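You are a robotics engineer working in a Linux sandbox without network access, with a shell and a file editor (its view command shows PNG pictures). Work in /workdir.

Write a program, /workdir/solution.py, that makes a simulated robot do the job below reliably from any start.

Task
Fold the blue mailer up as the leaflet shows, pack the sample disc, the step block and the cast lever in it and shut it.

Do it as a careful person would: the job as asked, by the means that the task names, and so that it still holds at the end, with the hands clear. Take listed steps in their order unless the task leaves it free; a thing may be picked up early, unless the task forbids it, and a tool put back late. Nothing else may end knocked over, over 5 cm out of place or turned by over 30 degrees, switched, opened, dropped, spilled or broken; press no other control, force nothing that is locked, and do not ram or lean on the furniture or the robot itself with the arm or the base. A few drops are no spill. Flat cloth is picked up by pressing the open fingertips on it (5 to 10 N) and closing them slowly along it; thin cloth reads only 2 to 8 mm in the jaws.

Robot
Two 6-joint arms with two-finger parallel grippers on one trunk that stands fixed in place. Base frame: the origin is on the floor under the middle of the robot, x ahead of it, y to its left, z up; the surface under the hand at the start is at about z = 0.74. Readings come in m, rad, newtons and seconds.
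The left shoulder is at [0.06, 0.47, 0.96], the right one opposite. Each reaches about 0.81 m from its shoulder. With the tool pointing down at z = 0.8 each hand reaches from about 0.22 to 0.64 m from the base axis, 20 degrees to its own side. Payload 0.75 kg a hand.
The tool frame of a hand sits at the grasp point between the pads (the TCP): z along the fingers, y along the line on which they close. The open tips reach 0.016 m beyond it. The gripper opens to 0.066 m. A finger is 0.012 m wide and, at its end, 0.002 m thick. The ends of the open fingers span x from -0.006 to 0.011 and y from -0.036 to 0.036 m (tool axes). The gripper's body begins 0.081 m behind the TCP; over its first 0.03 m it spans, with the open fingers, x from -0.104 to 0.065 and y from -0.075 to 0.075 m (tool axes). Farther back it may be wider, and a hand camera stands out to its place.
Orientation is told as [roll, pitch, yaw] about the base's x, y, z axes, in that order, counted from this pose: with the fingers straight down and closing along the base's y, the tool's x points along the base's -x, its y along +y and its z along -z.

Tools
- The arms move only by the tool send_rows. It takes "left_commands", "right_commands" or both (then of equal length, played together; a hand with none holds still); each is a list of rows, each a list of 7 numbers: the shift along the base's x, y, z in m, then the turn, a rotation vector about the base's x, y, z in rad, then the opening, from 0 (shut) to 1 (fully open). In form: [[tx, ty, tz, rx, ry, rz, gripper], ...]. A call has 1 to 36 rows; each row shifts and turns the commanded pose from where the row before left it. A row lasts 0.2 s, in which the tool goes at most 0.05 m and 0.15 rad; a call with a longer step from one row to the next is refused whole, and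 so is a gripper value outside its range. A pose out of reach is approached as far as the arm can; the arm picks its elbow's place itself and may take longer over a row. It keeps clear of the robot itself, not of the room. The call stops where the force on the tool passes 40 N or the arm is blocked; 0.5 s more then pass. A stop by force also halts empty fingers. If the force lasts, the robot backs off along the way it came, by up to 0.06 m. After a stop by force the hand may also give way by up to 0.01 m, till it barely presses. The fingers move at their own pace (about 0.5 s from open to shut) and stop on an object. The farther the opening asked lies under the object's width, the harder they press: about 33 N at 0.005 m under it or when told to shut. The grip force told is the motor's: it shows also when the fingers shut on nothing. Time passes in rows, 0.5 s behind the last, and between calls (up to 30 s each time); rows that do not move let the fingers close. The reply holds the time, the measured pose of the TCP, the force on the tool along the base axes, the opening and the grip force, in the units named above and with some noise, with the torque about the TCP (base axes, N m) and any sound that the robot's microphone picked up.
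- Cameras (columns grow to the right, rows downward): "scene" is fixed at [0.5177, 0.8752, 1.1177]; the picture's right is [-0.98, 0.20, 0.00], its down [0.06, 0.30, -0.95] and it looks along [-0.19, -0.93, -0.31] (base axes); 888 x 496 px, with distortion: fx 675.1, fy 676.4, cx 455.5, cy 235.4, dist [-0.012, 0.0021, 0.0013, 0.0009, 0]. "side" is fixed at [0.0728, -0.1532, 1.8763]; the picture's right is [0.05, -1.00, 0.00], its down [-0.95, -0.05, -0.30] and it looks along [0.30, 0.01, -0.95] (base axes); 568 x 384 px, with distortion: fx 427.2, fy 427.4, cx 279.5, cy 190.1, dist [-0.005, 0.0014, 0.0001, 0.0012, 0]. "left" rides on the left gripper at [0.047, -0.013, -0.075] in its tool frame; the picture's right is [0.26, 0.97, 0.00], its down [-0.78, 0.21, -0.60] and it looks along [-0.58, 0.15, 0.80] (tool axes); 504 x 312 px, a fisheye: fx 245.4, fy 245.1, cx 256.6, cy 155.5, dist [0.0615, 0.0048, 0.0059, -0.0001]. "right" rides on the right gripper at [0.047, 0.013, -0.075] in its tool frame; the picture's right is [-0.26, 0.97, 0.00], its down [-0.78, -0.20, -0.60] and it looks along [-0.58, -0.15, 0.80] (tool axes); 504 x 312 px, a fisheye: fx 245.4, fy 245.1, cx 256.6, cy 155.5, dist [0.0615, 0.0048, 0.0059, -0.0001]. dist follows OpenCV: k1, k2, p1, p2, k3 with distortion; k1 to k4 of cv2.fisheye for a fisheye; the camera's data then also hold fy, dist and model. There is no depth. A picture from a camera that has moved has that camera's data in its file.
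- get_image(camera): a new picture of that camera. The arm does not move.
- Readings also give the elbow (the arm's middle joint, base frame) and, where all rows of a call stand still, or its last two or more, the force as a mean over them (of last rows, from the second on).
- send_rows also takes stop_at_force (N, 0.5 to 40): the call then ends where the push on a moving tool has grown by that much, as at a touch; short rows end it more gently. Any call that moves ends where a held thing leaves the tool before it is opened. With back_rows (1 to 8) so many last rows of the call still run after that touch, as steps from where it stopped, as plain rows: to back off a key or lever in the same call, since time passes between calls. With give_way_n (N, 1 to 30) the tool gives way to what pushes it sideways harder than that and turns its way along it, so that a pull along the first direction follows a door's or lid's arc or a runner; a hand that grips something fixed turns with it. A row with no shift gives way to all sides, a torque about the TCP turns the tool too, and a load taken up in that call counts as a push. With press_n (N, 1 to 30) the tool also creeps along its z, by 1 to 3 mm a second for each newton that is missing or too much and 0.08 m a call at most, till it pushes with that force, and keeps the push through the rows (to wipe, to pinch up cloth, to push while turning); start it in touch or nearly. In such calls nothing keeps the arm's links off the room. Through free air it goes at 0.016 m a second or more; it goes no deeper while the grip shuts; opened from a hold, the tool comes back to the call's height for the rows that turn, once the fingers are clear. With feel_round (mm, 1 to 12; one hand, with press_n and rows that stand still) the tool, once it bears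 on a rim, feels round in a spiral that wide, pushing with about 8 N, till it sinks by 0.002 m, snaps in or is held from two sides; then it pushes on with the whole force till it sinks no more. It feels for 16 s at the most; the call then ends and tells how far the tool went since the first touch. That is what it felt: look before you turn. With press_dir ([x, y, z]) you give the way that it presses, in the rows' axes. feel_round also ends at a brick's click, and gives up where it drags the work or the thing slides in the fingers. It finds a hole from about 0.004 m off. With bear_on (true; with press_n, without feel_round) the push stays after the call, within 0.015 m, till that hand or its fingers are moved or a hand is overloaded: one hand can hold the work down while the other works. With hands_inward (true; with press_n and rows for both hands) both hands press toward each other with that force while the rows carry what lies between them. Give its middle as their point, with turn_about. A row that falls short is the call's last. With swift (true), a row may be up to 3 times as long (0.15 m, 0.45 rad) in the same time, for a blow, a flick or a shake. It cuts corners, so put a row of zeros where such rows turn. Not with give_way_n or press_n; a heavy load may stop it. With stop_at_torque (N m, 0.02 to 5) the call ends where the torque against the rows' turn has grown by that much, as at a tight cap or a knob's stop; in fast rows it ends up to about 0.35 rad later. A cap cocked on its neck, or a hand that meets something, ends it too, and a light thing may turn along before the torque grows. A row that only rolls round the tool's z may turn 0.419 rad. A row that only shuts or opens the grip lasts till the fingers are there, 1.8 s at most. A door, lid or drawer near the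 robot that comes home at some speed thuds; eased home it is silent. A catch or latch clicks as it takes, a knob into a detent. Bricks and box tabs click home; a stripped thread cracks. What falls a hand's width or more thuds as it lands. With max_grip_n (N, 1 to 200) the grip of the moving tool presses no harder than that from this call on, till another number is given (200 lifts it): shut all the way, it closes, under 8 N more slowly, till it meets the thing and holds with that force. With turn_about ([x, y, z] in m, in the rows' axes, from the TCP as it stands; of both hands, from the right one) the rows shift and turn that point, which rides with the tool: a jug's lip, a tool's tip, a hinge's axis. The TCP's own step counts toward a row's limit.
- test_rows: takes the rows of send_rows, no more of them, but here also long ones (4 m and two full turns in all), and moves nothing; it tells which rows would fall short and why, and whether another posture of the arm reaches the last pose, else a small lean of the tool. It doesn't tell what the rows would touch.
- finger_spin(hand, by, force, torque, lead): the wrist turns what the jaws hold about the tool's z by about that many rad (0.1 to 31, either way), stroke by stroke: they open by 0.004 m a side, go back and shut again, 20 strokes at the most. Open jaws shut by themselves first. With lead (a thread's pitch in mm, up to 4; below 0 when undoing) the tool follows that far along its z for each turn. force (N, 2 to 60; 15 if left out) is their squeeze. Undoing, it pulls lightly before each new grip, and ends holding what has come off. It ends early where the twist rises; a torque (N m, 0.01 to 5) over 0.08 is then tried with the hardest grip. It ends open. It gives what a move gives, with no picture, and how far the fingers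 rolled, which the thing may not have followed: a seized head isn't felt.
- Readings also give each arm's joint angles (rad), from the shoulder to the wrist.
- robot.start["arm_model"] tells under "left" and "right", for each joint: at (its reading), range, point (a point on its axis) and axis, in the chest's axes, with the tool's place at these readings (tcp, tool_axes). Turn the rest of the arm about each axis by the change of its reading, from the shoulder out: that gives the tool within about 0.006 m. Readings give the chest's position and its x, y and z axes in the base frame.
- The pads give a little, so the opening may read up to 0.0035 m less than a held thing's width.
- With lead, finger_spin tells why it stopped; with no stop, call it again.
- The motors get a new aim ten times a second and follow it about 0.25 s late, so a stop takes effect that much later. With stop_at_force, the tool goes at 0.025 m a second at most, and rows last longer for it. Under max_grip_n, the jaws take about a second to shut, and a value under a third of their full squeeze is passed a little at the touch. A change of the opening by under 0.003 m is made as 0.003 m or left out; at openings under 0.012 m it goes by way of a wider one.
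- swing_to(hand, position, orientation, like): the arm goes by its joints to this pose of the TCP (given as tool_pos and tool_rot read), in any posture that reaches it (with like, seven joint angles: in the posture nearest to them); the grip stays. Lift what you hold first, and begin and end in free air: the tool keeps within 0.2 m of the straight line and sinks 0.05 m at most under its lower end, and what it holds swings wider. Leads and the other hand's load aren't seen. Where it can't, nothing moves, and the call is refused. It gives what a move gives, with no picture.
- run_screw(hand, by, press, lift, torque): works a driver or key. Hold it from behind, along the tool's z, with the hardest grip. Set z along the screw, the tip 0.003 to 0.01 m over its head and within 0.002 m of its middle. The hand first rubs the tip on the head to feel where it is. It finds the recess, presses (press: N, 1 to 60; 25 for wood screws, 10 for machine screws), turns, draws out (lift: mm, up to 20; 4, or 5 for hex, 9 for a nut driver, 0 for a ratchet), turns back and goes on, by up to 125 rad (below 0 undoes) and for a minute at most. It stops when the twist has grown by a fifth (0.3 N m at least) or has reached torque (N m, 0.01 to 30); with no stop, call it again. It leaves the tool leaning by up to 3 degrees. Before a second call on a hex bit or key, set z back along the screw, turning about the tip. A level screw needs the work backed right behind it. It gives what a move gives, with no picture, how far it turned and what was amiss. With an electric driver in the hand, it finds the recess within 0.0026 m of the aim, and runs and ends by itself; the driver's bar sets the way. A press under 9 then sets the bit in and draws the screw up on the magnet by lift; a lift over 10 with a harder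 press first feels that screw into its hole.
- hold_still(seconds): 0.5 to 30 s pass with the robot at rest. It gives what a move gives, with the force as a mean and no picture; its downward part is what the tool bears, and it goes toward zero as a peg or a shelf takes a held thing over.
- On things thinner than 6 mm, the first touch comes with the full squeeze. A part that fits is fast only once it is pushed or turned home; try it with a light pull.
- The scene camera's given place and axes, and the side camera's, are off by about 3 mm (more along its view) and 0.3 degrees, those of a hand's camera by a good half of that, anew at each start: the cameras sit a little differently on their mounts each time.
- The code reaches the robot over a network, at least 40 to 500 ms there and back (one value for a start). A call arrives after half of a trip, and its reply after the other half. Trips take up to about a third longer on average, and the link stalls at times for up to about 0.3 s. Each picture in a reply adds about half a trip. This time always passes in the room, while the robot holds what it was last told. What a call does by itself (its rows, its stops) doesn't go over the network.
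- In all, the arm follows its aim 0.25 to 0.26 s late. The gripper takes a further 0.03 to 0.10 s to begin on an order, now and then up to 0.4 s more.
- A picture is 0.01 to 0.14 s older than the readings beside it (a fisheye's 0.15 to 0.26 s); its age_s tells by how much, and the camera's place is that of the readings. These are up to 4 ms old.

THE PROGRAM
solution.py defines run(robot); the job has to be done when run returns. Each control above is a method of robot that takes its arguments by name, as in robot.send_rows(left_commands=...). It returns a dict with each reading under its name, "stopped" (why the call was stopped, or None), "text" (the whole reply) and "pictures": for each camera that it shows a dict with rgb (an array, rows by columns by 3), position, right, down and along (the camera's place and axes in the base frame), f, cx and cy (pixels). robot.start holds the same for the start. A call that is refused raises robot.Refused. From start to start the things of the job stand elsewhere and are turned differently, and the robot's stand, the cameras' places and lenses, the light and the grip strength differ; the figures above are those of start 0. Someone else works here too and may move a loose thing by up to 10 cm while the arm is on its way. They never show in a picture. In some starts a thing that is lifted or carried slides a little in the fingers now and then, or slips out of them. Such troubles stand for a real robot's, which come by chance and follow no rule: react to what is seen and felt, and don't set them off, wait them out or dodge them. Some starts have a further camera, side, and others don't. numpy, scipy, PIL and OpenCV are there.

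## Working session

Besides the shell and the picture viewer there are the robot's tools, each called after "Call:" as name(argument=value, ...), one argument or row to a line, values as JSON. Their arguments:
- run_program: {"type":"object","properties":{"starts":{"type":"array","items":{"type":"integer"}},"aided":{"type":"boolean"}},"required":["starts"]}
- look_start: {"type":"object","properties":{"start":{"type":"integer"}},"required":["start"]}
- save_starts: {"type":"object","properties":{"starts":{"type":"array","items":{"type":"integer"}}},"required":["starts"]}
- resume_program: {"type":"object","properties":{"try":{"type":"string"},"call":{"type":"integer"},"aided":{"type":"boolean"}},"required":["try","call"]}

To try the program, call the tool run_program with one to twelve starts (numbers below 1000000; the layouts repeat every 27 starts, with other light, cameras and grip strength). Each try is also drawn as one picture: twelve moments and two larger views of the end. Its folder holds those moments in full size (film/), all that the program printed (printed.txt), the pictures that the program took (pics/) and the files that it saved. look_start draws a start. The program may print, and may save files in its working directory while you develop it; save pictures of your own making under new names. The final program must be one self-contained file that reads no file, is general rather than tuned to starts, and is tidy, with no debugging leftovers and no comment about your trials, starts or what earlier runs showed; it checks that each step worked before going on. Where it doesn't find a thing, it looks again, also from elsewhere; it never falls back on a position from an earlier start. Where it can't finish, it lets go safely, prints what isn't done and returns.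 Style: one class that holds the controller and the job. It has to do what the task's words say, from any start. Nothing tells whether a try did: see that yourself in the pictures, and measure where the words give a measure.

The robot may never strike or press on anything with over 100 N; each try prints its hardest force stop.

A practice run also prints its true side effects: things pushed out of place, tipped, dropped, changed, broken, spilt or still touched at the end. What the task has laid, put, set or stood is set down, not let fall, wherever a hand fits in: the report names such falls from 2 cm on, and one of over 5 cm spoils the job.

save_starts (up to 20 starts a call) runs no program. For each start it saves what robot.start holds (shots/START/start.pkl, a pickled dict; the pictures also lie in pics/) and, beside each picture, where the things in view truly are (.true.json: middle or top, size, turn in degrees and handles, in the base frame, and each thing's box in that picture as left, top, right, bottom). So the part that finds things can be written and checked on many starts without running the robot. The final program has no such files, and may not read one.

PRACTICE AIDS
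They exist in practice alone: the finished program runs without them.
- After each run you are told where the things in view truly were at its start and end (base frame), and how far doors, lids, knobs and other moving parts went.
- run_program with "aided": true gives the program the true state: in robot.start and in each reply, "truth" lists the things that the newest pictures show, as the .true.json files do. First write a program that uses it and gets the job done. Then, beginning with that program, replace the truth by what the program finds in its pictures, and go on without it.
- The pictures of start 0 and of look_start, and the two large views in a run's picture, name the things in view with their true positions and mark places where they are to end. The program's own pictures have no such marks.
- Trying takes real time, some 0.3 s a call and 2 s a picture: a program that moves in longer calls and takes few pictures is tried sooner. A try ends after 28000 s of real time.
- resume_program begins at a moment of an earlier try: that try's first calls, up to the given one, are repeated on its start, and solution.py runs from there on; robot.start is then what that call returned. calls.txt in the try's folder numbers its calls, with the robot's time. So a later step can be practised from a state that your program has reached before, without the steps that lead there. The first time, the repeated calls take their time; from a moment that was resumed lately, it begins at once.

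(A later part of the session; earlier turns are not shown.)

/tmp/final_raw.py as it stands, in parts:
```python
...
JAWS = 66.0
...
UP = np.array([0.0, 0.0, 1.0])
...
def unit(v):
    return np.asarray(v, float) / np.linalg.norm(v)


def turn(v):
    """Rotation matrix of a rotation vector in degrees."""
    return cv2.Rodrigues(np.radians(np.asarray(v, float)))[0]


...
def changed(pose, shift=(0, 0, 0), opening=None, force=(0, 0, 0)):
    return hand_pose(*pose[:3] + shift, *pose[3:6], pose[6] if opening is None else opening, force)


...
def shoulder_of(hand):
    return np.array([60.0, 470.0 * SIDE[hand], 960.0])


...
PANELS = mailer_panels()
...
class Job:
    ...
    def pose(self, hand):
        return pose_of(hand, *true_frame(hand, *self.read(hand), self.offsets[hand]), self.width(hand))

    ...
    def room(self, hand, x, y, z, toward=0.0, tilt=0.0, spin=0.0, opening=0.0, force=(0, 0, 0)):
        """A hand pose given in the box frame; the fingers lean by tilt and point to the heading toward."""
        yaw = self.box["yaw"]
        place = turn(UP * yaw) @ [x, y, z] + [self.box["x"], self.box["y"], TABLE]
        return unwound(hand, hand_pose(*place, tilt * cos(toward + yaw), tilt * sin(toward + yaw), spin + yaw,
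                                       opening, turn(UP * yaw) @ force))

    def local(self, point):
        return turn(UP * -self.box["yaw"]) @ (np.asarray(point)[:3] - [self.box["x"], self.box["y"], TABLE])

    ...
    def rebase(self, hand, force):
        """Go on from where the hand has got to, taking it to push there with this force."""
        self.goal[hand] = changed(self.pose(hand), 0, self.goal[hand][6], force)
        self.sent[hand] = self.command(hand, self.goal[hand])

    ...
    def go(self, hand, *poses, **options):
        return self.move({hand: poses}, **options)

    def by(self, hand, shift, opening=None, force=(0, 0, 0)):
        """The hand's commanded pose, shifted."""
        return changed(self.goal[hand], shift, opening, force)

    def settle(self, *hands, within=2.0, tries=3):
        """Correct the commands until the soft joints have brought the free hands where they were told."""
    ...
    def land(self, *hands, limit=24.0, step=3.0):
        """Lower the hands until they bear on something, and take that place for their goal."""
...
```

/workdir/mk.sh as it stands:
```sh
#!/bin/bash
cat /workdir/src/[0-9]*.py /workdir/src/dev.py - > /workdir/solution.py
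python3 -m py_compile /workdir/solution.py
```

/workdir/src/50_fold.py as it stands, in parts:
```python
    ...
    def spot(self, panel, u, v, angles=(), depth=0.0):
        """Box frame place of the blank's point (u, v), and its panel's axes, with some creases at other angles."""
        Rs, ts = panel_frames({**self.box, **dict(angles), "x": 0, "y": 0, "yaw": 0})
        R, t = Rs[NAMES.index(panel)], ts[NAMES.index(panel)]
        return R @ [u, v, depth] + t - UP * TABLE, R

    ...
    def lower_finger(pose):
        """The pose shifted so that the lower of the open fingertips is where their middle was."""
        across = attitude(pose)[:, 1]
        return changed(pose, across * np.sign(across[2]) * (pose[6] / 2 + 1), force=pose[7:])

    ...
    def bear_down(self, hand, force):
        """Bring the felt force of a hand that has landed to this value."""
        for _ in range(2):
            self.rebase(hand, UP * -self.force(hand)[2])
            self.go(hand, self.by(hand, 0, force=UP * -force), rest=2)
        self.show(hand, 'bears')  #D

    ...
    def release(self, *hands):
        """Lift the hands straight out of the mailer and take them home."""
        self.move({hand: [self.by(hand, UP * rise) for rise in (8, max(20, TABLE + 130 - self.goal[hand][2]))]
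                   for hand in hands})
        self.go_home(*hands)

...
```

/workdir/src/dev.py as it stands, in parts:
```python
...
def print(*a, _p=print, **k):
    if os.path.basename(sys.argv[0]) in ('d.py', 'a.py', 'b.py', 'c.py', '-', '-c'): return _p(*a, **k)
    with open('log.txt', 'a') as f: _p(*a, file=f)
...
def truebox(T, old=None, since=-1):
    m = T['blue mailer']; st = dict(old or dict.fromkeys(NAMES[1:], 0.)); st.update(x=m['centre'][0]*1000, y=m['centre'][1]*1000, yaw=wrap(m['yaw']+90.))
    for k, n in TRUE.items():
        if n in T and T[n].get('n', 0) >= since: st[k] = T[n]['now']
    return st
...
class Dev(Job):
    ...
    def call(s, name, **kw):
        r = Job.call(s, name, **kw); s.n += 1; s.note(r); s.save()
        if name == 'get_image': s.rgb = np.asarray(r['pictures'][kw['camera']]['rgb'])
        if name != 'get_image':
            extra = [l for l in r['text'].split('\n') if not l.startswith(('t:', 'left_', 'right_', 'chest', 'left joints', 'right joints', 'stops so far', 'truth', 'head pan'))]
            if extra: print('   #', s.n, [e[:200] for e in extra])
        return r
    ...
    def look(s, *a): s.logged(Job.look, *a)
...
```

Call:
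run_program(
  starts=[1000,1017,1021,10,5,150],
  aided=true,
)

```text
start 1000: the program ran to its end; ended at 368 s after 240 calls; force stops 0; side effects: none; picture: runs/104_start1000/film.png
truly, at the start (base frame, m): blue mailer middle [0.299, -0.071, 0.741], turned -57.0 degrees; sample disc middle [0.287, 0.283, 0.748], turned 29.0 degrees; blue mailer inside top [0.302, -0.069, 0.743], turned -57.0 degrees; step block middle [0.617, 0.078, 0.748], turned -27.0 degrees; cast lever middle [0.459, -0.33, 0.748], turned 64.0 degrees; blue mailer right wall top middle [0.393, -0.214, 0.741], turned to 0.0 degrees (shut 90.0, open 0.0); blue mailer right outer wall middle [0.372, -0.182, 0.741], turned to 0.0 degrees (shut 90.0, open 0.0); blue mailer right inner wall middle [0.413, -0.245, 0.741], turned to 0.0 degrees (shut 90.0, open 0.0); blue mailer right front ear middle [0.287, -0.226, 0.741], turned to -0.0 degrees (shut 90.0, open 0.0); blue mailer right back ear middle [0.445, -0.121, 0.741], turned to 0.0 degrees (shut 90.0, open 0.0); blue mailer left back ear middle [0.31, 0.083, 0.741], turned to 0.0 degrees (shut 90.0, open 0.0); blue mailer left lid wing middle [0.396, 0.128, 0.741], turned to 0.0 degrees (shut 90.0, open 0.0); blue mailer front wall middle [0.219, -0.124, 0.741], turned to 0.0 degrees (shut 90.0, open 0.0); blue mailer left outer wall middle [0.226, 0.04, 0.741], turned to 0.0 degrees (shut 90.0, open 0.0); blue mailer left wall top middle [0.205, 0.071, 0.741], turned to 0.0 degrees (shut 90.0, open 0.0); blue mailer back wall middle [0.379, -0.018, 0.741], turned to -0.0 degrees (shut 90.0, open 0.0)
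truly, at the end (base frame, m): blue mailer middle [0.385, 0.066, 0.741], turned -6.0 degrees; sample disc middle [0.43, 0.445, 0.748], turned 29.0 degrees; blue mailer inside top [0.385, 0.07, 0.743], turned -6.0 degrees; step block middle [0.328, 0.445, 0.748], turned 0.0 degrees; cast lever middle [0.435, -0.436, 0.748], turned 180.0 degrees; blue mailer left lid wing middle [0.294, 0.268, 0.742], turned to 0.2 degrees (shut 90.0, open 0.0); blue mailer tuck flap middle [0.416, 0.345, 0.742], turned to 0.0 degrees (shut 90.0, open 0.0); blue mailer lid middle [0.406, 0.255, 0.742], turned to -0.0 degrees (shut 90.0, open 0.0); blue mailer left back ear middle [0.273, 0.173, 0.742], turned to 0.2 degrees (shut 90.0, open 0.0); blue mailer back wall middle [0.395, 0.161, 0.742], turned to 0.0 degrees (shut 90.0, open 0.0); blue mailer right lid wing middle [0.518, 0.243, 0.742], turned to 0.2 degrees (shut 90.0, open 0.0); blue mailer left outer wall middle [0.252, 0.081, 0.742], turned to 0.0 degrees (shut 90.0, open 0.0); blue mailer right back ear middle [0.517, 0.147, 0.742], turned to 0.3 degrees (shut 90.0, open 0.0); blue mailer left wall top middle [0.215, 0.085, 0.742], turned to -0.0 degrees (shut 90.0, open 0.0); blue mailer left inner wall middle [0.178, 0.089, 0.742], turned to -0.0 degrees (shut 90.0, open 0.0); leaflet middle [0.665, -0.473, 0.873], turned -83.0 degrees
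truly, parts that move: blue mailer right wall top turns from 90 (shut) to 0 (open) degrees: 0 at the start, 0 to 0.2 on the way, 0.2 at the end; blue mailer right outer wall turns from 90 (shut) to 0 (open) degrees: 0 at the start, 0 to 0.1 on the way, 0.1 at the end; blue mailer right inner wall turns from 90 (shut) to 0 (open) degrees: 0 at the start, 0 to 0 on the way, -0 at the end; blue mailer right front ear turns from 90 (shut) to 0 (open) degrees: -0 at the start, -72.8 to 0.3 on the way, -41.3 at the end; blue mailer right back ear turns from 90 (shut) to 0 (open) degrees: 0 at the start, 0 to 0.3 on the way, 0.3 at the end; blue mailer left back ear turns from 90 (shut) to 0 (open) degrees: 0 at the start, 0 to 0.2 on the way, 0.2 at the end; blue mailer left lid wing turns from 90 (shut) to 0 (open) degrees: 0 at the start, 0 to 0.2 on the way, 0.2 at the end; blue mailer front wall turns from 90 (shut) to 0 (open) degrees: 0 at the start, 0 to 159.5 on the way, 95.4 at the end

start 1017: the program ran to its end; ended at 367 s after 232 calls; force stops 0; side effects: none; picture: runs/104_start1017/film.png
truly, at the start (base frame, m): blue mailer middle [0.246, -0.04, 0.741], turned -83.0 degrees; sample disc middle [0.382, 0.257, 0.748], turned 67.0 degrees; blue mailer inside top [0.25, -0.039, 0.743], turned -83.0 degrees; step block middle [0.394, 0.407, 0.748], turned -105.0 degrees; cast lever middle [0.532, -0.318, 0.748], turned 172.0 degrees; blue mailer back wall middle [0.342, -0.028, 0.741], turned to -0.0 degrees (shut 90.0, open 0.0); blue mailer right back ear middle [0.355, -0.15, 0.741], turned to 0.0 degrees (shut 90.0, open 0.0); blue mailer right outer wall middle [0.263, -0.172, 0.741], turned to 0.0 degrees (shut 90.0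, open 0.0); blue mailer lid middle [0.435, -0.017, 0.741], turned to -0.0 degrees (shut 90.0, open 0.0); blue mailer right lid wing middle [0.45, -0.129, 0.741], turned to 0.0 degrees (shut 90.0, open 0.0); blue mailer right wall top middle [0.267, -0.209, 0.741], turned to 0.0 degrees (shut 90.0, open 0.0); blue mailer right inner wall middle [0.272, -0.246, 0.741], turned to 0.0 degrees (shut 90.0, open 0.0); blue mailer left back ear middle [0.325, 0.093, 0.741], turned to 0.0 degrees (shut 90.0, open 0.0); blue mailer front wall middle [0.151, -0.052, 0.741], turned to 0.0 degrees (shut 90.0, open 0.0); blue mailer right front ear middle [0.167, -0.173, 0.741], turned to -0.0 degrees (shut 90.0, open 0.0); blue mailer left lid wing middle [0.422, 0.095, 0.741], turned to 0.0 degrees (shut 90.0, open 0.0)
truly, at the end (base frame, m): blue mailer middle [0.374, 0.062, 0.741], turned -8.0 degrees; sample disc middle [0.321, 0.441, 0.748], turned -23.0 degrees; blue mailer inside top [0.375, 0.066, 0.743], turned -8.0 degrees; step block middle [0.419, 0.443, 0.748], turned 0.0 degrees; cast lever middle [0.393, -0.435, 0.748], turned 0.0 degrees; blue mailer left lid wing middle [0.288, 0.267, 0.742], turned to 0.2 degrees (shut 90.0, open 0.0); blue mailer tuck flap middle [0.411, 0.341, 0.742], turned to 0.0 degrees (shut 90.0, open 0.0); blue mailer lid middle [0.399, 0.251, 0.742], turned to 0.0 degrees (shut 90.0, open 0.0); blue mailer left back ear middle [0.265, 0.172, 0.742], turned to 0.2 degrees (shut 90.0, open 0.0); blue mailer back wall middle [0.387, 0.158, 0.741], turned to 0.0 degrees (shut 90.0, open 0.0); blue mailer right lid wing middle [0.511, 0.237, 0.742], turned to 0.2 degrees (shut 90.0, open 0.0); blue mailer left outer wall middle [0.242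, 0.08, 0.742], turned to 0.0 degrees (shut 90.0, open 0.0); blue mailer right back ear middle [0.508, 0.14, 0.742], turned to 0.3 degrees (shut 90.0, open 0.0); blue mailer left wall top middle [0.205, 0.085, 0.742], turned to -0.0 degrees (shut 90.0, open 0.0); blue mailer left inner wall middle [0.168, 0.09, 0.742], turned to -0.0 degrees (shut 90.0, open 0.0); blue mailer front wall middle [0.367, 0.005, 0.776], turned to 95.9 degrees (shut 90.0, open 0.0)
truly, parts that move: blue mailer back wall turns from 90 (shut) to 0 (open) degrees: -0 at the start, -0 to -0 on the way, 0 at the end; blue mailer right back ear turns from 90 (shut) to 0 (open) degrees: 0 at the start, 0 to 0.3 on the way, 0.3 at the end; blue mailer right outer wall turns from 90 (shut) to 0 (open) degrees: 0 at the start, 0 to 0.1 on the way, 0 at the end; blue mailer lid turns from 90 (shut) to 0 (open) degrees: -0 at the start, -0 to 0.1 on the way, 0 at the end; blue mailer right lid wing turns from 90 (shut) to 0 (open) degrees: 0 at the start, 0 to 0.2 on the way, 0.2 at the end; blue mailer right wall top turns from 90 (shut) to 0 (open) degrees: 0 at the start, 0 to 0.3 on the way, 0.2 at the end; blue mailer right inner wall turns from 90 (shut) to 0 (open) degrees: 0 at the start, 0 to 0 on the way, -0 at the end; blue mailer left back ear turns from 90 (shut) to 0 (open) degrees: 0 at the start, 0 to 0.2 on the way, 0.2 at the end

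start 1021: the program ran to its end; ended at 365 s after 214 calls; force stops 0; side effects: none; picture: runs/104_start1021/film.png
truly, at the start (base frame, m): blue mailer middle [0.249, 0.016, 0.741], turned -105.0 degrees; sample disc middle [0.426, 0.287, 0.748], turned 23.0 degrees; blue mailer inside top [0.253, 0.015, 0.743], turned -105.0 degrees; step block middle [0.477, 0.386, 0.748], turned -9.0 degrees; cast lever middle [0.452, -0.203, 0.748], turned 61.0 degrees; blue mailer back wall middle [0.342, -0.009, 0.741], turned to -0.0 degrees (shut 90.0, open 0.0); blue mailer right back ear middle [0.308, -0.127, 0.741], turned to 0.0 degrees (shut 90.0, open 0.0); blue mailer lid middle [0.433, -0.034, 0.741], turned to -0.0 degrees (shut 90.0, open 0.0); blue mailer right lid wing middle [0.404, -0.143, 0.741], turned to 0.0 degrees (shut 90.0, open 0.0); blue mailer right outer wall middle [0.214, -0.113, 0.741], turned to 0.0 degrees (shut 90.0, open 0.0); blue mailer left back ear middle [0.372, 0.11, 0.741], turned to 0.0 degrees (shut 90.0, open 0.0); blue mailer tuck flap middle [0.52, -0.057, 0.741], turned to -0.0 degrees (shut 90.0, open 0.0); blue mailer left lid wing middle [0.462, 0.075, 0.741], turned to 0.0 degrees (shut 90.0, open 0.0); blue mailer right wall top middle [0.204, -0.149, 0.741], turned to 0.0 degrees (shut 90.0, open 0.0); blue mailer left inner wall middle [0.303, 0.217, 0.741], turned to 0.0 degrees (shut 90.0, open 0.0); blue mailer left wall top middle [0.293, 0.181, 0.741], turned to 0.0 degrees (shut 90.0, open 0.0)
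truly, at the end (base frame, m): blue mailer middle [0.376, 0.046, 0.741], turned -8.0 degrees; sample disc middle [0.321, 0.443, 0.748], turned -82.0 degrees; blue mailer inside top [0.377, 0.05, 0.743], turned -8.0 degrees; step block middle [0.424, 0.444, 0.748], turned 1.0 degrees; cast lever middle [0.431, -0.435, 0.748], turned -179.0 degrees; blue mailer tuck flap middle [0.417, 0.324, 0.742], turned to 0.0 degrees (shut 90.0, open 0.0); blue mailer left lid wing middle [0.292, 0.251, 0.742], turned to 0.2 degrees (shut 90.0, open 0.0); blue mailer lid middle [0.404, 0.234, 0.742], turned to -0.0 degrees (shut 90.0, open 0.0); blue mailer left back ear middle [0.269, 0.157, 0.742], turned to 0.2 degrees (shut 90.0, open 0.0); blue mailer back wall middle [0.39, 0.141, 0.742], turned to 0.0 degrees (shut 90.0, open 0.0); blue mailer right lid wing middle [0.515, 0.219, 0.742], turned to 0.2 degrees (shut 90.0, open 0.0); leaflet middle [0.644, -0.321, 0.873], turned -92.0 degrees; blue mailer left outer wall middle [0.245, 0.065, 0.742], turned to 0.0 degrees (shut 90.0, open 0.0); blue mailer right back ear middle [0.511, 0.122, 0.742], turned to 0.3 degrees (shut 90.0, open 0.0); blue mailer left wall top middle [0.207, 0.07, 0.742], turned to 0.1 degrees (shut 90.0, open 0.0); blue mailer right front ear middle [0.479, -0.046, 0.776], turned to -43.0 degrees (shut 90.0, open 0.0)
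truly, parts that move: blue mailer back wall turns from 90 (shut) to 0 (open) degrees: -0 at the start, -0 to -0 on the way, 0 at the end; blue mailer right back ear turns from 90 (shut) to 0 (open) degrees: 0 at the start, 0 to 0.3 on the way, 0.3 at the end; blue mailer lid turns from 90 (shut) to 0 (open) degrees: -0 at the start, -0 to -0 on the way, -0 at the end; blue mailer right lid wing turns from 90 (shut) to 0 (open) degrees: 0 at the start, 0 to 0.2 on the way, 0.2 at the end; blue mailer right outer wall turns from 90 (shut) to 0 (open) degrees: 0 at the start, 0 to 0.2 on the way, 0 at the end; blue mailer left back ear turns from 90 (shut) to 0 (open) degrees: 0 at the start, 0 to 0.2 on the way, 0.2 at the end; blue mailer tuck flap turns from 90 (shut) to 0 (open) degrees: -0 at the start, -0 to -0 on the way, 0 at the end; blue mailer left lid wing turns from 90 (shut) to 0 (open) degrees: 0 at the start, 0 to 0.2 on the way, 0.2 at the end

start 10: the program ran to its end; ended at 369 s after 199 calls; force stops 0; side effects: none; picture: runs/104_start10/film.png
truly, at the start (base frame, m): blue mailer middle [0.344, 0.008, 0.741], turned -93.0 degrees; sample disc middle [0.569, 0.255, 0.748], turned -180.0 degrees; blue mailer inside top [0.348, 0.007, 0.743], turned -93.0 degrees; step block middle [0.594, 0.43, 0.748], turned 9.0 degrees; cast lever middle [0.533, -0.218, 0.748], turned -68.0 degrees; blue mailer right outer wall middle [0.338, -0.125, 0.741], turned to 0.0 degrees (shut 90.0, open 0.0); blue mailer right wall top middle [0.336, -0.163, 0.741], turned to 0.0 degrees (shut 90.0, open 0.0); blue mailer left inner wall middle [0.354, 0.215, 0.741], turned to 0.0 degrees (shut 90.0, open 0.0); blue mailer right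 back ear middle [0.433, -0.119, 0.741], turned to 0.0 degrees (shut 90.0, open 0.0); blue mailer right front ear middle [0.244, -0.11, 0.741], turned to -0.0 degrees (shut 90.0, open 0.0); blue mailer back wall middle [0.44, 0.003, 0.741], turned to -0.0 degrees (shut 90.0, open 0.0); blue mailer right inner wall middle [0.334, -0.2, 0.741], turned to 0.0 degrees (shut 90.0, open 0.0); blue mailer front wall middle [0.249, 0.012, 0.741], turned to 0.0 degrees (shut 90.0, open 0.0); blue mailer left wall top middle [0.352, 0.178, 0.741], turned to 0.0 degrees (shut 90.0, open 0.0); blue mailer left back ear middle [0.445, 0.125, 0.741], turned to 0.0 degrees (shut 90.0, open 0.0); blue mailer right lid wing middle [0.53, -0.114, 0.741], turned to 0.0 degrees (shut 90.0, open 0.0)
truly, at the end (base frame, m): blue mailer middle [0.383, 0.055, 0.741], turned -7.0 degrees; sample disc middle [0.326, 0.437, 0.748], turned -15.0 degrees; blue mailer inside top [0.383, 0.059, 0.743], turned -7.0 degrees; step block middle [0.426, 0.438, 0.748], turned 0.0 degrees; cast lever middle [0.431, -0.438, 0.748], turned 177.0 degrees; blue mailer left lid wing middle [0.295, 0.259, 0.742], turned to 0.2 degrees (shut 90.0, open 0.0); blue mailer tuck flap middle [0.418, 0.334, 0.742], turned to 0.0 degrees (shut 90.0, open 0.0); blue mailer lid middle [0.407, 0.244, 0.742], turned to -0.0 degrees (shut 90.0, open 0.0); blue mailer left back ear middle [0.273, 0.165, 0.742], turned to 0.2 degrees (shut 90.0, open 0.0); blue mailer back wall middle [0.395, 0.151, 0.742], turned to 0.0 degrees (shut 90.0, open 0.0); blue mailer right lid wing middle [0.519, 0.231, 0.742], turned to 0.1 degrees (shut 90.0, open 0.0); blue mailer left outer wall middle [0.251, 0.072, 0.742], turned to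 0.0 degrees (shut 90.0, open 0.0); blue mailer right back ear middle [0.516, 0.134, 0.742], turned to 0.1 degrees (shut 90.0, open 0.0); blue mailer left wall top middle [0.213, 0.077, 0.742], turned to -0.0 degrees (shut 90.0, open 0.0); blue mailer left inner wall middle [0.176, 0.082, 0.742], turned to -0.0 degrees (shut 90.0, open 0.0); blue mailer front wall middle [0.376, -0.002, 0.776], turned to 95.8 degrees (shut 90.0, open 0.0)
truly, parts that move: blue mailer right outer wall turns from 90 (shut) to 0 (open) degrees: 0 at the start, 0 to 0.2 on the way, 0.1 at the end; blue mailer right wall top turns from 90 (shut) to 0 (open) degrees: 0 at the start, 0 to 0.2 on the way, 0.2 at the end; blue mailer left inner wall turns from 90 (shut) to 0 (open) degrees: 0 at the start, 0 to 0 on the way, -0 at the end; blue mailer right back ear turns from 90 (shut) to 0 (open) degrees: 0 at the start, 0 to 0.1 on the way, 0.1 at the end; blue mailer right front ear turns from 90 (shut) to 0 (open) degrees: -0 at the start, -74.5 to 0.2 on the way, -42.5 at the end; blue mailer back wall turns from 90 (shut) to 0 (open) degrees: -0 at the start, -0 to -0 on the way, 0 at the end; blue mailer right inner wall turns from 90 (shut) to 0 (open) degrees: 0 at the start, -0.1 to 0 on the way, -0.1 at the end; blue mailer front wall turns from 90 (shut) to 0 (open) degrees: 0 at the start, 0 to 160 on the way, 95.8 at the end

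start 5: the program ran to its end; ended at 472 s after 283 calls; force stops 2, the hardest at 40 N; side effects: none; picture: runs/104_start5/film.png
truly, at the start (base frame, m): blue mailer middle [0.252, -0.059, 0.741], turned -108.0 degrees; sample disc middle [0.588, 0.117, 0.748], turned -151.0 degrees; blue mailer inside top [0.256, -0.06, 0.743], turned -108.0 degrees; step block middle [0.39, 0.221, 0.748], turned 66.0 degrees; cast lever middle [0.37, -0.346, 0.748], turned 21.0 degrees; blue mailer right lid wing middle [0.4, -0.224, 0.741], turned to 0.0 degrees (shut 90.0, open 0.0); blue mailer lid middle [0.434, -0.117, 0.741], turned to -0.0 degrees (shut 90.0, open 0.0); blue mailer right back ear middle [0.305, -0.204, 0.741], turned to 0.0 degrees (shut 90.0, open 0.0); blue mailer back wall middle [0.344, -0.088, 0.741], turned to -0.0 degrees (shut 90.0, open 0.0); blue mailer tuck flap middle [0.52, -0.144, 0.741], turned to -0.0 degrees (shut 90.0, open 0.0); blue mailer left inner wall middle [0.315, 0.139, 0.741], turned to 0.0 degrees (shut 90.0, open 0.0); blue mailer left wall top middle [0.304, 0.104, 0.741], turned to 0.0 degrees (shut 90.0, open 0.0); blue mailer right outer wall middle [0.212, -0.186, 0.741], turned to 0.0 degrees (shut 90.0, open 0.0); blue mailer left outer wall middle [0.293, 0.068, 0.741], turned to 0.0 degrees (shut 90.0, open 0.0); blue mailer left lid wing middle [0.468, -0.009, 0.741], turned to 0.0 degrees (shut 90.0, open 0.0); blue mailer right wall top middle [0.2, -0.222, 0.741], turned to 0.0 degrees (shut 90.0, open 0.0)
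truly, at the end (base frame, m): blue mailer middle [0.386, 0.058, 0.741], turned -6.0 degrees; sample disc middle [0.334, 0.437, 0.748], turned 28.0 degrees; blue mailer inside top [0.386, 0.062, 0.743], turned -6.0 degrees; step block middle [0.433, 0.434, 0.748], turned 1.0 degrees; cast lever middle [0.43, -0.443, 0.748], turned 0.0 degrees; blue mailer tuck flap middle [0.416, 0.338, 0.742], turned to 0.0 degrees (shut 90.0, open 0.0); blue mailer left lid wing middle [0.294, 0.26, 0.742], turned to 0.2 degrees (shut 90.0, open 0.0); blue mailer lid middle [0.407, 0.247, 0.741], turned to 0.0 degrees (shut 90.0, open 0.0); blue mailer left back ear middle [0.274, 0.166, 0.742], turned to 0.2 degrees (shut 90.0, open 0.0); blue mailer back wall middle [0.396, 0.154, 0.741], turned to -0.0 degrees (shut 90.0, open 0.0); blue mailer right lid wing middle [0.519, 0.236, 0.742], turned to 0.3 degrees (shut 90.0, open 0.0); blue mailer right back ear middle [0.518, 0.139, 0.742], turned to 0.4 degrees (shut 90.0, open 0.0); blue mailer left outer wall middle [0.254, 0.073, 0.742], turned to 0.2 degrees (shut 90.0, open 0.0); leaflet middle [0.653, -0.439, 0.873], turned -91.0 degrees; blue mailer left wall top middle [0.216, 0.077, 0.742], turned to 0.0 degrees (shut 90.0, open 0.0); blue mailer left inner wall middle [0.179, 0.081, 0.742], turned to -0.0 degrees (shut 90.0, open 0.0)
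truly, parts that move: blue mailer right lid wing turns from 90 (shut) to 0 (open) degrees: 0 at the start, 0 to 0.3 on the way, 0.3 at the end; blue mailer lid turns from 90 (shut) to 0 (open) degrees: -0 at the start, -0.1 to 0.1 on the way, 0 at the end; blue mailer right back ear turns from 90 (shut) to 0 (open) degrees: 0 at the start, 0 to 0.4 on the way, 0.4 at the end; blue mailer back wall turns from 90 (shut) to 0 (open) degrees: -0 at the start, -0 to -0 on the way, -0 at the end; blue mailer tuck flap turns from 90 (shut) to 0 (open) degrees: -0 at the start, -0 to -0 on the way, 0 at the end; blue mailer left inner wall turns from 90 (shut) to 0 (open) degrees: 0 at the start, 0 to 0 on the way, -0 at the end; blue mailer left wall top turns from 90 (shut) to 0 (open) degrees: 0 at the start, 0 to 0.4 on the way, 0 at the end; blue mailer right outer wall turns from 90 (shut) to 0 (open) degrees: 0 at the start, 0 to 0.2 on the way, 0.1 at the end

start 150: the program ran to its end; ended at 363 s after 191 calls; force stops 0; side effects: none; picture: runs/104_start150/film.png
truly, at the start (base frame, m): blue mailer middle [0.305, 0.068, 0.741], turned -83.0 degrees; sample disc middle [0.418, 0.257, 0.748], turned -85.0 degrees; blue mailer inside top [0.309, 0.069, 0.743], turned -83.0 degrees; step block middle [0.345, 0.446, 0.748], turned 37.0 degrees; cast lever middle [0.445, -0.285, 0.748], turned -106.0 degrees; blue mailer left back ear middle [0.384, 0.202, 0.741], turned to 0.0 degrees (shut 90.0, open 0.0); blue mailer left inner wall middle [0.279, 0.274, 0.741], turned to 0.0 degrees (shut 90.0, open 0.0); blue mailer left wall top middle [0.284, 0.238, 0.741], turned to 0.0 degrees (shut 90.0, open 0.0); blue mailer left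 lid wing middle [0.48, 0.204, 0.741], turned to 0.0 degrees (shut 90.0, open 0.0); blue mailer left outer wall middle [0.288, 0.2, 0.741], turned to 0.0 degrees (shut 90.0, open 0.0); blue mailer right outer wall middle [0.322, -0.064, 0.741], turned to 0.0 degrees (shut 90.0, open 0.0); blue mailer right back ear middle [0.415, -0.042, 0.741], turned to 0.0 degrees (shut 90.0, open 0.0); blue mailer right wall top middle [0.327, -0.101, 0.741], turned to 0.0 degrees (shut 90.0, open 0.0); blue mailer right inner wall middle [0.332, -0.138, 0.741], turned to 0.0 degrees (shut 90.0, open 0.0); blue mailer back wall middle [0.401, 0.08, 0.741], turned to -0.0 degrees (shut 90.0, open 0.0); blue mailer right front ear middle [0.227, -0.066, 0.741], turned to -0.0 degrees (shut 90.0, open 0.0)
truly, at the end (base frame, m): blue mailer middle [0.377, 0.056, 0.741], turned -8.0 degrees; sample disc middle [0.523, 0.441, 0.748], turned 169.0 degrees; blue mailer inside top [0.377, 0.06, 0.743], turned -8.0 degrees; step block middle [0.345, 0.446, 0.748], turned 37.0 degrees; cast lever middle [0.431, -0.436, 0.748], turned -1.0 degrees; blue mailer left lid wing middle [0.292, 0.26, 0.742], turned to 0.2 degrees (shut 90.0, open 0.0); blue mailer tuck flap middle [0.416, 0.334, 0.742], turned to 0.0 degrees (shut 90.0, open 0.0); blue mailer lid middle [0.404, 0.244, 0.742], turned to -0.0 degrees (shut 90.0, open 0.0); blue mailer left back ear middle [0.269, 0.167, 0.742], turned to 0.2 degrees (shut 90.0, open 0.0); blue mailer back wall middle [0.39, 0.151, 0.742], turned to 0.0 degrees (shut 90.0, open 0.0); blue mailer right lid wing middle [0.515, 0.229, 0.742], turned to 0.2 degrees (shut 90.0, open 0.0); blue mailer left outer wall middle [0.245, 0.074, 0.742],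 turned to 0.0 degrees (shut 90.0, open 0.0); blue mailer right back ear middle [0.511, 0.132, 0.742], turned to 0.2 degrees (shut 90.0, open 0.0); blue mailer left wall top middle [0.208, 0.08, 0.742], turned to -0.1 degrees (shut 90.0, open 0.0); blue mailer left inner wall middle [0.171, 0.085, 0.742], turned to -0.0 degrees (shut 90.0, open 0.0); leaflet middle [0.693, -0.304, 0.873], turned -93.0 degrees
truly, parts that move: blue mailer left back ear turns from 90 (shut) to 0 (open) degrees: 0 at the start, 0 to 0.3 on the way, 0.2 at the end; blue mailer left inner wall turns from 90 (shut) to 0 (open) degrees: 0 at the start, 0 to 0 on the way, -0 at the end; blue mailer left wall top turns from 90 (shut) to 0 (open) degrees: 0 at the start, -0.1 to 0 on the way, -0.1 at the end; blue mailer left lid wing turns from 90 (shut) to 0 (open) degrees: 0 at the start, 0 to 0.2 on the way, 0.2 at the end; blue mailer left outer wall turns from 90 (shut) to 0 (open) degrees: 0 at the start, 0 to 0.5 on the way, 0 at the end; blue mailer right outer wall turns from 90 (shut) to 0 (open) degrees: 0 at the start, 0 to 0.3 on the way, 0 at the end; blue mailer right back ear turns from 90 (shut) to 0 (open) degrees: 0 at the start, 0 to 0.2 on the way, 0.2 at the end; blue mailer right wall top turns from 90 (shut) to 0 (open) degrees: 0 at the start, 0 to 0.3 on the way, 0.3 at the end
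```

```bash
cd /workdir; for r in runs/104_*; do echo $r; awk '/bears l/{p=1} p' $r/log.txt | grep -E "bears|slid r|lift r|TRUE| l at|stopped|raising|Not" | grep -v "#" | cut -c1-130 | head -24; done
```

```text
runs/104_start10
158 bears l at [20.2 27.6  3.1] err [-0.1 -0.   0. ] F [ -3.4  -3.9 -16.2] w 0.0
163 bears l at [21.7 28.3  3.2] err [-0.  -0.2 -0.1] F [  0.6  -1.4 -13.2] w 0.0
171 slid r at [-98.8  40.4  20.2] err [-1.1  2.5 -0.1] F [11.2  3.3 -8.1] w 65.9
173 lift r at [-50.5  47.8  77.1] err [16.8  7.4  5.8] F [ 2.8 -1.5 -0.1] w 65.9
173  TRUE (383,56,83.0) front=16 tilt 0
173  l at [24.9 23.9  3.3] err [ 3.2 -4.6  0.1] F [ -5.6  -0.9 -11.8] w 0.0
188  l at [14.2 28.8  3.1] err [ 2.8 -5.2 -0.1] F [ -3.1  -1.1 -14.2] w 0.0
190 max TRUE (383,56,83.0) front=160 LFE=-74 RFE=-74 tilt 0
==== MARK raising the front wall 199 t 367.1
runs/104_start1000
178 bears l at [19.2 26.6  3.4] err [ 0.1 -0.4 -0.1] F [ -4.7  -2.8 -15.3] w 0.0
183 bears l at [20.  27.7  3.5] err [-0.  -0.1  0. ] F [ -3.   -3.3 -13.4] w 0.0
191 slid r at [-100.8   42.5   19.7] err [-1.4  1.5 -0.3] F [ 6.9  3.4 -8.9] w 66.0
193 lift r at [-55.1  50.6  73.6] err [14.2  8.1  2.8] F [ 3.3 -0.8 -0.2] w 66.0
193  TRUE (381,58,84.0)  tilt 0
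193  l at [18.2 26.5  3.6] err [-1.9 -1.2  0.1] F [-3.8  0.2 -6.9] w 0.0
203 bears l at [11.2 27.9  3.6] err [-0.  -0.1  0.1] F [  0.6  -0.5 -15.7] w 0.0
212 slid r at [-101.1   33.3   19.9] err [-1.1 -2.8 -0.1] F [ 9.5  4.1 -5.2] w 66.0
214 lift r at [-49.8  45.1  80.5] err [19.7 11.8  9.5] F [ 3.  -1.3 -1. ] w 66.0
214  TRUE (385,66,84.0) front=16 tilt 0
214  l at [15.9 24.7  3.3] err [ 4.7 -3.3 -0.2] F [ -6.6  -0.4 -16.2] w 0.0
229  l at [ 6.9 27.6  3.4] err [ 4.2 -3.4 -0.1] F [ -2.    0.5 -18.4] w 0.0
231 max TRUE (385,66,84.0) front=160 LFE=-73 RFE=-73 tilt 0
==== MARK raising the front wall 240 t 366.9
runs/104_start1017
171 bears l at [19.1 28.2  3.4] err [ 0.  -0.  -0.1] F [ -3.4  -2.4 -14.7] w 0.0
176 bears l at [20.5 29.5  3.5] err [-0.   0.   0.1] F [ -1.4  -1.9 -11.9] w 0.0
184 slid r at [-100.    38.4   20.2] err [-0.   0.6  0.5] F [ 9.4  2.6 -3.9] w 66.0
186 lift r at [-50.3  45.8  81.1] err [18.1  7.4  9.8] F [ 3.2 -1.6 -0.2] w 65.6
186  TRUE (375,62,83.0) front=6 tilt 0
186  l at [21.  27.   3.3] err [ 0.4 -2.4 -0.1] F [-4.5  1.1 -9.4] w 0.0
196 bears l at [ 9.1 29.8  3.5] err [0. 0. 0.] F [  1.6   1.9 -15.5] w 0.0
204 slid r at [-93.1  53.8  19.9] err [ 7.5 14.8  0.6] F [-0.8  2.3  2.8] w 65.8
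206 lift r at [-55.3  42.8  76.9] err [  6.2 -11.    5.9] F [ 6.2 -1.5  2.4] w 66.0
206  TRUE (375,62,83.0) front=70 tilt 0
206  l at [ 9.2 30.   3.3] err [ 0.1  0.1 -0.2] F [ -4.9   1.1 -18. ] w 0.0
221  l at [ 9.2 29.7  3.1] err [ 0.3  0.2 -0.4] F [  2.2   1.8 -18.1] w 0.0
223 max TRUE (375,62,82.0) front=160 LFE=-75 RFE=-75 tilt 0
==== MARK raising the front wall 232 t 366.6
runs/104_start1021
156 bears l at [19.2 28.7  4.2] err [-0.4 -0.3  0.2] F [ -4.2  -3.3 -11.1] w 0.0
161 bears l at [19.8 29.7  4.1] err [-0. -0.  0.] F [ -3.   -3.6 -15.8] w 0.0
168 slid r at [-103.3   36.9   20. ] err [-2.1 -0.  -0.1] F [ 8.2  5.2 -8.7] w 66.0
170 lift r at [-56.2  48.   74.6] err [15.6 11.1  3.5] F [ 3.3 -1.4 -0.2] w 65.6
170  TRUE (374,43,82.0)  tilt 0
170  l at [20.9 26.6  4.1] err [ 1.1 -3.1  0. ] F [ -5.   -0.5 -12.4] w 0.0
180 bears l at [15.3 29.6  4. ] err [-0.  0.  0.] F [ -2.1  -1.8 -16.8] w 0.0
186 slid r at [-103.1   40.4   19.5] err [-0.7  0.3 -0.1] F [ 7.5  6.1 -6.2] w 66.0
188 lift r at [-57.2  52.2  76.6] err [14.4 11.8  5.9] F [ 3.3 -1.1 -0.6] w 65.6
188  TRUE (376,46,82.0) front=19 tilt 0
188  l at [17.3 28.1  3.9] err [ 2.  -1.5 -0.1] F [ -6.3  -1.5 -14.6] w 0.0
203  l at [13.5 29.1  3.7] err [ 1.8 -2.  -0.3] F [ -1.5  -1.4 -16.5] w 0.0
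205 max TRUE (376,46,82.0) front=160 LFE=-76 RFE=-76 tilt 0
==== MARK raising the front wall 214 t 363.6
runs/104_start150
132 bears l at [19.1 30.2  2.8] err [ 0.   0.  -0.1] F [ -2.5  -2.9 -14.5] w 0.0
137 bears l at [20.9 31.3  2.8] err [ 0.  0. -0.] F [ -4.2  -3.5 -14.5] w 0.0
144 slid r at [-100.9   41.1   19.5] err [-0.4  1.1  0. ] F [ 8.1  3.9 -6.3] w 66.0
146 lift r at [-53.1  48.1  78.7] err [16.2  7.1  8. ] F [ 3.7 -1.3 -0.5] w 66.0
146  TRUE (379,57,83.0) front=11 tilt 0
146  l at [20.8 29.7  3. ] err [-0.1 -1.6  0.2] F [ -4.4   0.8 -10. ] w 0.0
156 bears l at [12.3 32.3  2.9] err [-0.   0.1  0. ] F [ -0.8   0.7 -16.7] w 0.0
163 slid r at [-90.4  62.9  19.9] err [11.8 22.   0.8] F [-1.3  0.6  2.8] w 66.0
165 lift r at [-57.4  46.2  75.1] err [  1.5 -16.6   4.1] F [ 6.9 -1.4  2.8] w 66.0
165  TRUE (377,55,82.0) front=68 tilt 0
165  l at [10.1 33.1  3.2] err [-2.3  0.9  0.3] F [ -4.7   0.4 -13.2] w 0.0
180  l at [12.9 32.6  3.1] err [-1.6  1.   0.2] F [  1.4   0.7 -15.5] w 0.0
182 max TRUE (377,55,82.0) front=159 LFE=-71 RFE=-71 tilt 0
==== MARK raising the front wall 191 t 360.9
runs/104_start5
176 bears l at [19.1 27.1  2.1] err [ 0.  -0.   0.2] F [ -4.5  -5.1 -14.7] w 0.0
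181 bears l at [19.9 27.8  2.2] err [-0.1 -0.   0.1] F [ -3.6  -3.2 -12.9] w 0.0
187 slid r at [-101.8   42.1   19.5] err [-0.8  1.6 -0.1] F [ 6.8  4.5 -3.1] w 66.1
189 lift r at [-54.9  50.3  76.4] err [15.3  8.2  5.7] F [ 3.7 -2.5  0.6] w 66.1
189  TRUE (384,53,82.0)  tilt 0
189  l at [17.8 25.3  2.4] err [-2.2 -2.5  0.3] F [-3.6  0.2 -7.1] w 0.0
199 bears l at [ 7.6 27.7  2. ] err [0. 0. 0.] F [  1.6   2.3 -14.9] w 0.0
206 slid r at [-101.6   39.1   19.8] err [ 0.  -1.6 -0.3] F [ 9.9  3.1 -5.4] w 66.1
raising the front wall: stopped in row 8 (left hand): the force on the tool passed its limit at 40 N (the readings are from after 
230  l at [ 96.  -15.6   1.6] err [1.1 0.  0.6] F [-3.7  3.5 -7.8] w 0.0
245 bears l at [19.2 28.3  2. ] err [-0.1  0.   0.1] F [ -3.1  -2.9 -12.2] w 0.0
250 bears l at [19.8 28.9  2.1] err [0.  0.  0.1] F [ -2.3  -2.8 -11.4] w 0.0
257 slid r at [-102.1   38.    20.2] err [-0.6 -0.   0.2] F [ 9.   2.8 -4.9] w 66.1
259 lift r at [-53.7  46.9  78.7] err [16.9  8.9  7.4] F [ 2.6 -1.5 -0.1] w 66.1
259  TRUE (385,50,84.0)  tilt 0
259  l at [21.1 26.   2.1] err [ 1.3 -2.8  0.1] F [-4.6  1.  -8.1] w 0.0
269 bears l at [10.7 28.8  1.6] err [-0.2 -0.   0. ] F [ -1.2  -0.7 -14.7] w 0.0
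275 slid r at [-103.8   35.3   19.7] err [-2.7 -3.  -0.1] F [ 9.   4.9 -4.4] w 66.1
raising the front wall: stopped in row 5 (left hand): the force on the tool passed its limit at 40 N (the readings are from after 
Not done: raising the front wall
```

```bash
cd /workdir && cat > /tmp/exp2.py <<'EOF'
class X(Dev):
    def trace_(s, tag):
        s.call('get_image', camera='scene'); t = truebox(s.truth, s.box); Q = turn(UP * -s.box['yaw'])
        l, r = s.local(s.pose('left')), s.local(s.lowtip())
        print(f'{tag:8s} blank', s.local([t['x'], t['y'], 0])[:2], f"yaw {t['yaw']:.0f} front {t['front']:.1f} back {t['back']:.1f} | L", l, Q @ -s.force('left'), '| R', r, Q @ -s.force('right'))
    def lowtip(s):
        p = s.pose('right'); return 2 * p[:3] - s.lower_finger(p)[:3]
    def pry(self):
        crease, inward = self.spot("front", -61.5, 25)[0], turn(UP * self.box["yaw"])[:, 0]
        def at(share, beyond=0.0, thrust=0.0):
            point = self.spot("front", -130.7 - beyond, 25, {"front": 54 * share})[0]
            along = unit(crease - point)
            lift = (thrust > 0) * min(1.0, 0.3 + 3 * share) * 300 / np.linalg.norm(crease - point)
            force = thrust * along + lift * np.cross(along, PANELS["front"].axis)
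            return self.lower_finger(self.room("right", *point, 0, 35 - 8 * share, -90, JAWS, force))
        self.go("right", changed(at(0, 6), UP * 70), changed(at(0, 6), UP * 5))
        self.settle("right"); self.land("right"); self.trace_('landed')
        way = unit(np.cross(UP, self.goal["right"][:3] - shoulder_of("right")))
        way *= np.sign(way @ inward)
        self.go("right", self.by("right", 0, force=UP * -7),
                self.by("right", way * 8 / (way @ inward), force=7 * (way - UP)), speed=25)
        self.trace_('slid')
        self.rebase("right", 7 * (way - UP))
        slip, held = self.goal["right"][:3] - at(0)[:3], self.goal["left"]
        arc = [at(share, -1, 10) for share in np.linspace(0, 1, 12) ** 1.3]
        arc = [changed(pose, slip, force=pose[7:]) for pose in arc]
        self.go("left", changed(held, force=held[7:] - 5 * inward)); self.trace_('holder')
        self.go("right", self.by("right", 0, force=10 * inward - 5 * UP)); self.trace_('thrust')
        for i, p in enumerate(arc):
            self.go("right", p, speed=100); self.trace_(f'arc{i}')
        self.go("left", held)
        self.go("right", changed(at(0.9, 25), slip), changed(at(0.3, 35), slip))
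        self.release("right")
        self.look({"front": 12})
def run(robot):
    j=X(robot,("104_start5",181))
    try:
        j.trace_('start'); j.pry()
        if j.box['front'] < 11: j.bear_down('left', 17); j.pry()
    except Exception:
        import traceback; print(traceback.format_exc())
EOF
./mk.sh < /tmp/exp2.py
```

```text
(no output)
```

Call:
resume_program(
  try="104_start5",
  call=181,
  aided=true,
)

```text
start 5: the program ran to its end; ended at 377 s after 63 calls; force stops 1, the hardest at 40 N; side effects: none; picture: runs/105_start5/film.png
truly, at the start (base frame, m): blue mailer middle [0.252, -0.059, 0.741], turned -108.0 degrees; sample disc middle [0.588, 0.117, 0.748], turned -151.0 degrees; blue mailer inside top [0.256, -0.06, 0.743], turned -108.0 degrees; step block middle [0.39, 0.221, 0.748], turned 66.0 degrees; cast lever middle [0.37, -0.346, 0.748], turned 21.0 degrees; blue mailer right lid wing middle [0.4, -0.224, 0.741], turned to 0.0 degrees (shut 90.0, open 0.0); blue mailer lid middle [0.434, -0.117, 0.741], turned to -0.0 degrees (shut 90.0, open 0.0); blue mailer right back ear middle [0.305, -0.204, 0.741], turned to 0.0 degrees (shut 90.0, open 0.0); blue mailer back wall middle [0.344, -0.088, 0.741], turned to -0.0 degrees (shut 90.0, open 0.0); blue mailer tuck flap middle [0.52, -0.144, 0.741], turned to -0.0 degrees (shut 90.0, open 0.0); blue mailer left inner wall middle [0.315, 0.139, 0.741], turned to 0.0 degrees (shut 90.0, open 0.0); blue mailer left wall top middle [0.304, 0.104, 0.741], turned to 0.0 degrees (shut 90.0, open 0.0); blue mailer right outer wall middle [0.212, -0.186, 0.741], turned to 0.0 degrees (shut 90.0, open 0.0); blue mailer left outer wall middle [0.293, 0.068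, 0.741], turned to 0.0 degrees (shut 90.0, open 0.0); blue mailer left lid wing middle [0.468, -0.009, 0.741], turned to 0.0 degrees (shut 90.0, open 0.0); blue mailer right wall top middle [0.2, -0.222, 0.741], turned to 0.0 degrees (shut 90.0, open 0.0)
truly, at the end (base frame, m): blue mailer middle [0.387, 0.063, 0.741], turned -9.0 degrees; sample disc middle [0.334, 0.437, 0.748], turned 28.0 degrees; blue mailer inside top [0.388, 0.067, 0.743], turned -9.0 degrees; step block middle [0.433, 0.434, 0.748], turned 1.0 degrees; cast lever middle [0.43, -0.443, 0.748], turned 0.0 degrees; blue mailer front wall middle [0.372, -0.031, 0.742], turned to 0.6 degrees (shut 90.0, open 0.0); blue mailer back wall middle [0.403, 0.158, 0.742], turned to 0.0 degrees (shut 90.0, open 0.0); blue mailer left front ear middle [0.251, -0.01, 0.742], turned to 0.1 degrees (shut 90.0, open 0.0); blue mailer left outer wall middle [0.256, 0.085, 0.742], turned to 0.2 degrees (shut 90.0, open 0.0); blue mailer left back ear middle [0.281, 0.177, 0.742], turned to 0.2 degrees (shut 90.0, open 0.0); blue mailer left wall top middle [0.219, 0.091, 0.742], turned to 0.2 degrees (shut 90.0, open 0.0); blue mailer right outer wall middle [0.518, 0.042, 0.742], turned to 0.2 degrees (shut 90.0, open 0.0); blue mailer right front ear middle [0.493, -0.05, 0.742], turned to 0.5 degrees (shut 90.0, open 0.0); blue mailer right back ear middle [0.523, 0.137, 0.742], turned to 0.5 degrees (shut 90.0, open 0.0); blue mailer left inner wall middle [0.182, 0.097, 0.742], turned to 0.0 degrees (shut 90.0, open 0.0); blue mailer lid middle [0.418, 0.251, 0.742], turned to -0.1 degrees (shut 90.0, open 0.0)
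truly, parts that move: blue mailer right lid wing turns from 90 (shut) to 0 (open) degrees: 0 at the start, 0 to 0.3 on the way, 0.3 at the end; blue mailer lid turns from 90 (shut) to 0 (open) degrees: -0 at the start, -0.1 to 0.1 on the way, -0.1 at the end; blue mailer right back ear turns from 90 (shut) to 0 (open) degrees: 0 at the start, 0 to 0.5 on the way, 0.5 at the end; blue mailer back wall turns from 90 (shut) to 0 (open) degrees: -0 at the start, -0 to 0.1 on the way, 0 at the end; blue mailer tuck flap turns from 90 (shut) to 0 (open) degrees: -0 at the start, -0 to -0 on the way, 0 at the end; blue mailer left inner wall turns from 90 (shut) to 0 (open) degrees: 0 at the start, 0 to 0 on the way, 0 at the end; blue mailer left wall top turns from 90 (shut) to 0 (open) degrees: 0 at the start, 0 to 0.4 on the way, 0.2 at the end; blue mailer right outer wall turns from 90 (shut) to 0 (open) degrees: 0 at the start, 0 to 0.2 on the way, 0.2 at the end
```

```bash
cd /workdir && cat runs/105_start5/log.txt | cut -c1-200
```

```text
resumed; hands differ by [ 0.  -0.2 -0.2] [ 0.1  0.1 -0.1]
start    blank [-2.9 -2. ] yaw 83 front 0.0 back 0.0 | L [19.7 27.7  2. ] [ -3.8  -4.9 -12.7] | R [-401.5   36.9  209.9] [-0.8  1.3 -0.3]
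landed   blank [-2.9 -2. ] yaw 83 front 0.0 back 0.0 | L [19.6 27.4  1.9] [ -3.1  -4.7 -11.9] | R [-135.3   25.3    0.5] [ 6.2 -3.7 -8.8]
slid     blank [ 1.3 -3.5] yaw 82 front 0.0 back 0.0 | L [22.5 25.   2.3] [ -6.5  -4.9 -14.9] | R [-128.1   41.8    0.3] [ 8.4  4.5 -4.8]
holder   blank [ 3.3 -3.3] yaw 81 front 0.0 back 0.0 | L [20.8 24.2  2.2] [-4.3 -2.  -8.9] | R [-125.1   48.2    0.5] [ 6.3  2.6 -5.1]
thrust   blank [ 4.3 -3.2] yaw 80 front 0.0 back 0.0 | L [20.3 24.4  2.2] [-5.9 -0.1 -8.7] | R [-123.2   46.5    1.7] [ 9.5 -1.6  0.3]
arc0     blank [10.6 -5.4] yaw 82 front 3.9 back 0.0 | L [20.8 23.4  2.4] [ -8.3  -0.2 -11.8] | R [-117.7   41.6    6.1] [12.2 -2.5  1.8]
arc1     blank [12.7 -6.1] yaw 82 front 7.2 back 0.0 | L [20.4 23.6  2.4] [-5.7 -0.2 -7.5] | R [-114.8   40.6   10.6] [ 6.7 -0.1  3.8]
arc2     blank [13.7 -6. ] yaw 82 front 10.2 back 0.0 | L [20.1 23.6  2.5] [-5.4 -0.6 -7.9] | R [-113.4   41.    14.2] [ 6.6 -0.7  4. ]
arc3     blank [13.7 -6. ] yaw 82 front 14.4 back 0.1 | L [20.  23.7  2.5] [-6.7 -0.9 -8.7] | R [-111.8   40.9   19.5] [ 5.8 -0.6  4.9]
arc4     blank [12.6 -5.2] yaw 82 front 0.0 back 0.0 | L [18.9 24.6  2.3] [-3.9  0.2 -8.4] | R [-100.2   46.8   34.3] [0.5 0.4 1.8]
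arc5     blank [12.6 -5.2] yaw 82 front 0.0 back 0.0 | L [18.4 25.   2.3] [-3.9  1.9 -7.4] | R [-100.2   46.6   37.1] [ 0.7 -0.6  1.5]
arc6     blank [11.6 -5.3] yaw 82 front 0.0 back 0.0 | L [18.  25.   2.3] [-3.4  1.2 -6.9] | R [-98.7  47.3  42. ] [0.5 0.2 2.2]
arc7     blank [11.5 -4.3] yaw 82 front 0.0 back 0.0 | L [17.8 25.1  2.3] [-3.7 -0.5 -8. ] | R [-96.1  48.   45.8] [ 0.1 -1.3  2. ]
arc8     blank [11.5 -4.3] yaw 82 front 0.0 back 0.0 | L [17.7 25.1  2.3] [-4.2  0.7 -6.3] | R [-93.4  47.9  50.8] [1.  0.  1.7]
arc9     blank [11.5 -4.3] yaw 82 front 0.0 back 0.0 | L [17.6 25.2  2.3] [-3.5  0.5 -7.9] | R [-90.2  48.3  56.3] [ 0.7 -0.8  0.2]
arc10    blank [11.5 -4.3] yaw 82 front 0.0 back 0.0 | L [17.5 25.2  2.3] [-4.4  0.4 -8.8] | R [-86.8  48.8  58.5] [ 3.2 -2.8 -0.7]
arc11    blank [11.5 -4.3] yaw 82 front 0.0 back 0.0 | L [17.4 25.3  2.3] [-3.9  0.1 -8.5] | R [-83.3  48.4  60.9] [ 2.9 -2.5  0.2]
225 look (384,61,81.6)  [476 0.97 x1] d(-1.1,2.7,-0.4) 
229 bears l at [ 2.7 28.2  1.9] err [-0.   0.  -0.1] F [  1.5   2.4 -18.5] w 0.0
landed   blank [-2.6 -1.5] yaw 82 front 0.0 back 0.0 | L [ 2.9 28.1  1.8] [  0.9   0.7 -17.4] | R [-137.1   24.7    0.4] [ 7.  -3.1 -8.2]
slid     blank [-1.4 -2.3] yaw 81 front 0.1 back 0.0 | L [ 3.9 28.   1.7] [ -3.2  -3.4 -22.8] | R [-130.8   37.8    0.2] [13.   4.4 -7.6]
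holder   blank [-1.4 -2.3] yaw 81 front 0.1 back 0.0 | L [ 3.9 28.   1.9] [ -6.5  -1.4 -20.2] | R [-130.6   38.9    0.2] [10.3  5.  -8.9]
thrust   blank [-1.4 -2.3] yaw 81 front 0.0 back 0.0 | L [ 4.2 28.   1.8] [ -7.   -0.5 -21.8] | R [-130.1   39.2    0.3] [15.3 -2.7 -0.4]
   # 244 ['stopped in row 2 (left hand): the force on the tool passed its limit at 40 N (the readings are from after the stop); the commanded pose is now the measured one']
Traceback (most recent call last):
  File "solution.py", line 1753, in run
    if j.box['front'] < 11: j.bear_down('left', 17); j.pry()
                                                     ~~~~~^^
  File "solution.py", line 1744, in pry
    self.go("right", p, speed=100); self.trace_(f'arc{i}')
    ~~~~~~~^^^^^^^^^^^^^^^^^^^^^^^
  File "solution.py", line 620, in go
    return self.move({hand: poses}, **options)
           ~~~~~~~~~^^^^^^^^^^^^^^^^^^^^^^^^^^
  File "solution.py", line 1675, in move
    r = Job.move(s, *a, **k); s.save(); return r
  File "solution.py", line 588, in move
    raise Trouble(stop)
<run_path>.Trouble: stopped in row 2 (left hand): the force on the tool passed its limit at 40 N (the readings are from after the stop); the commanded pose is now the measured one
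```

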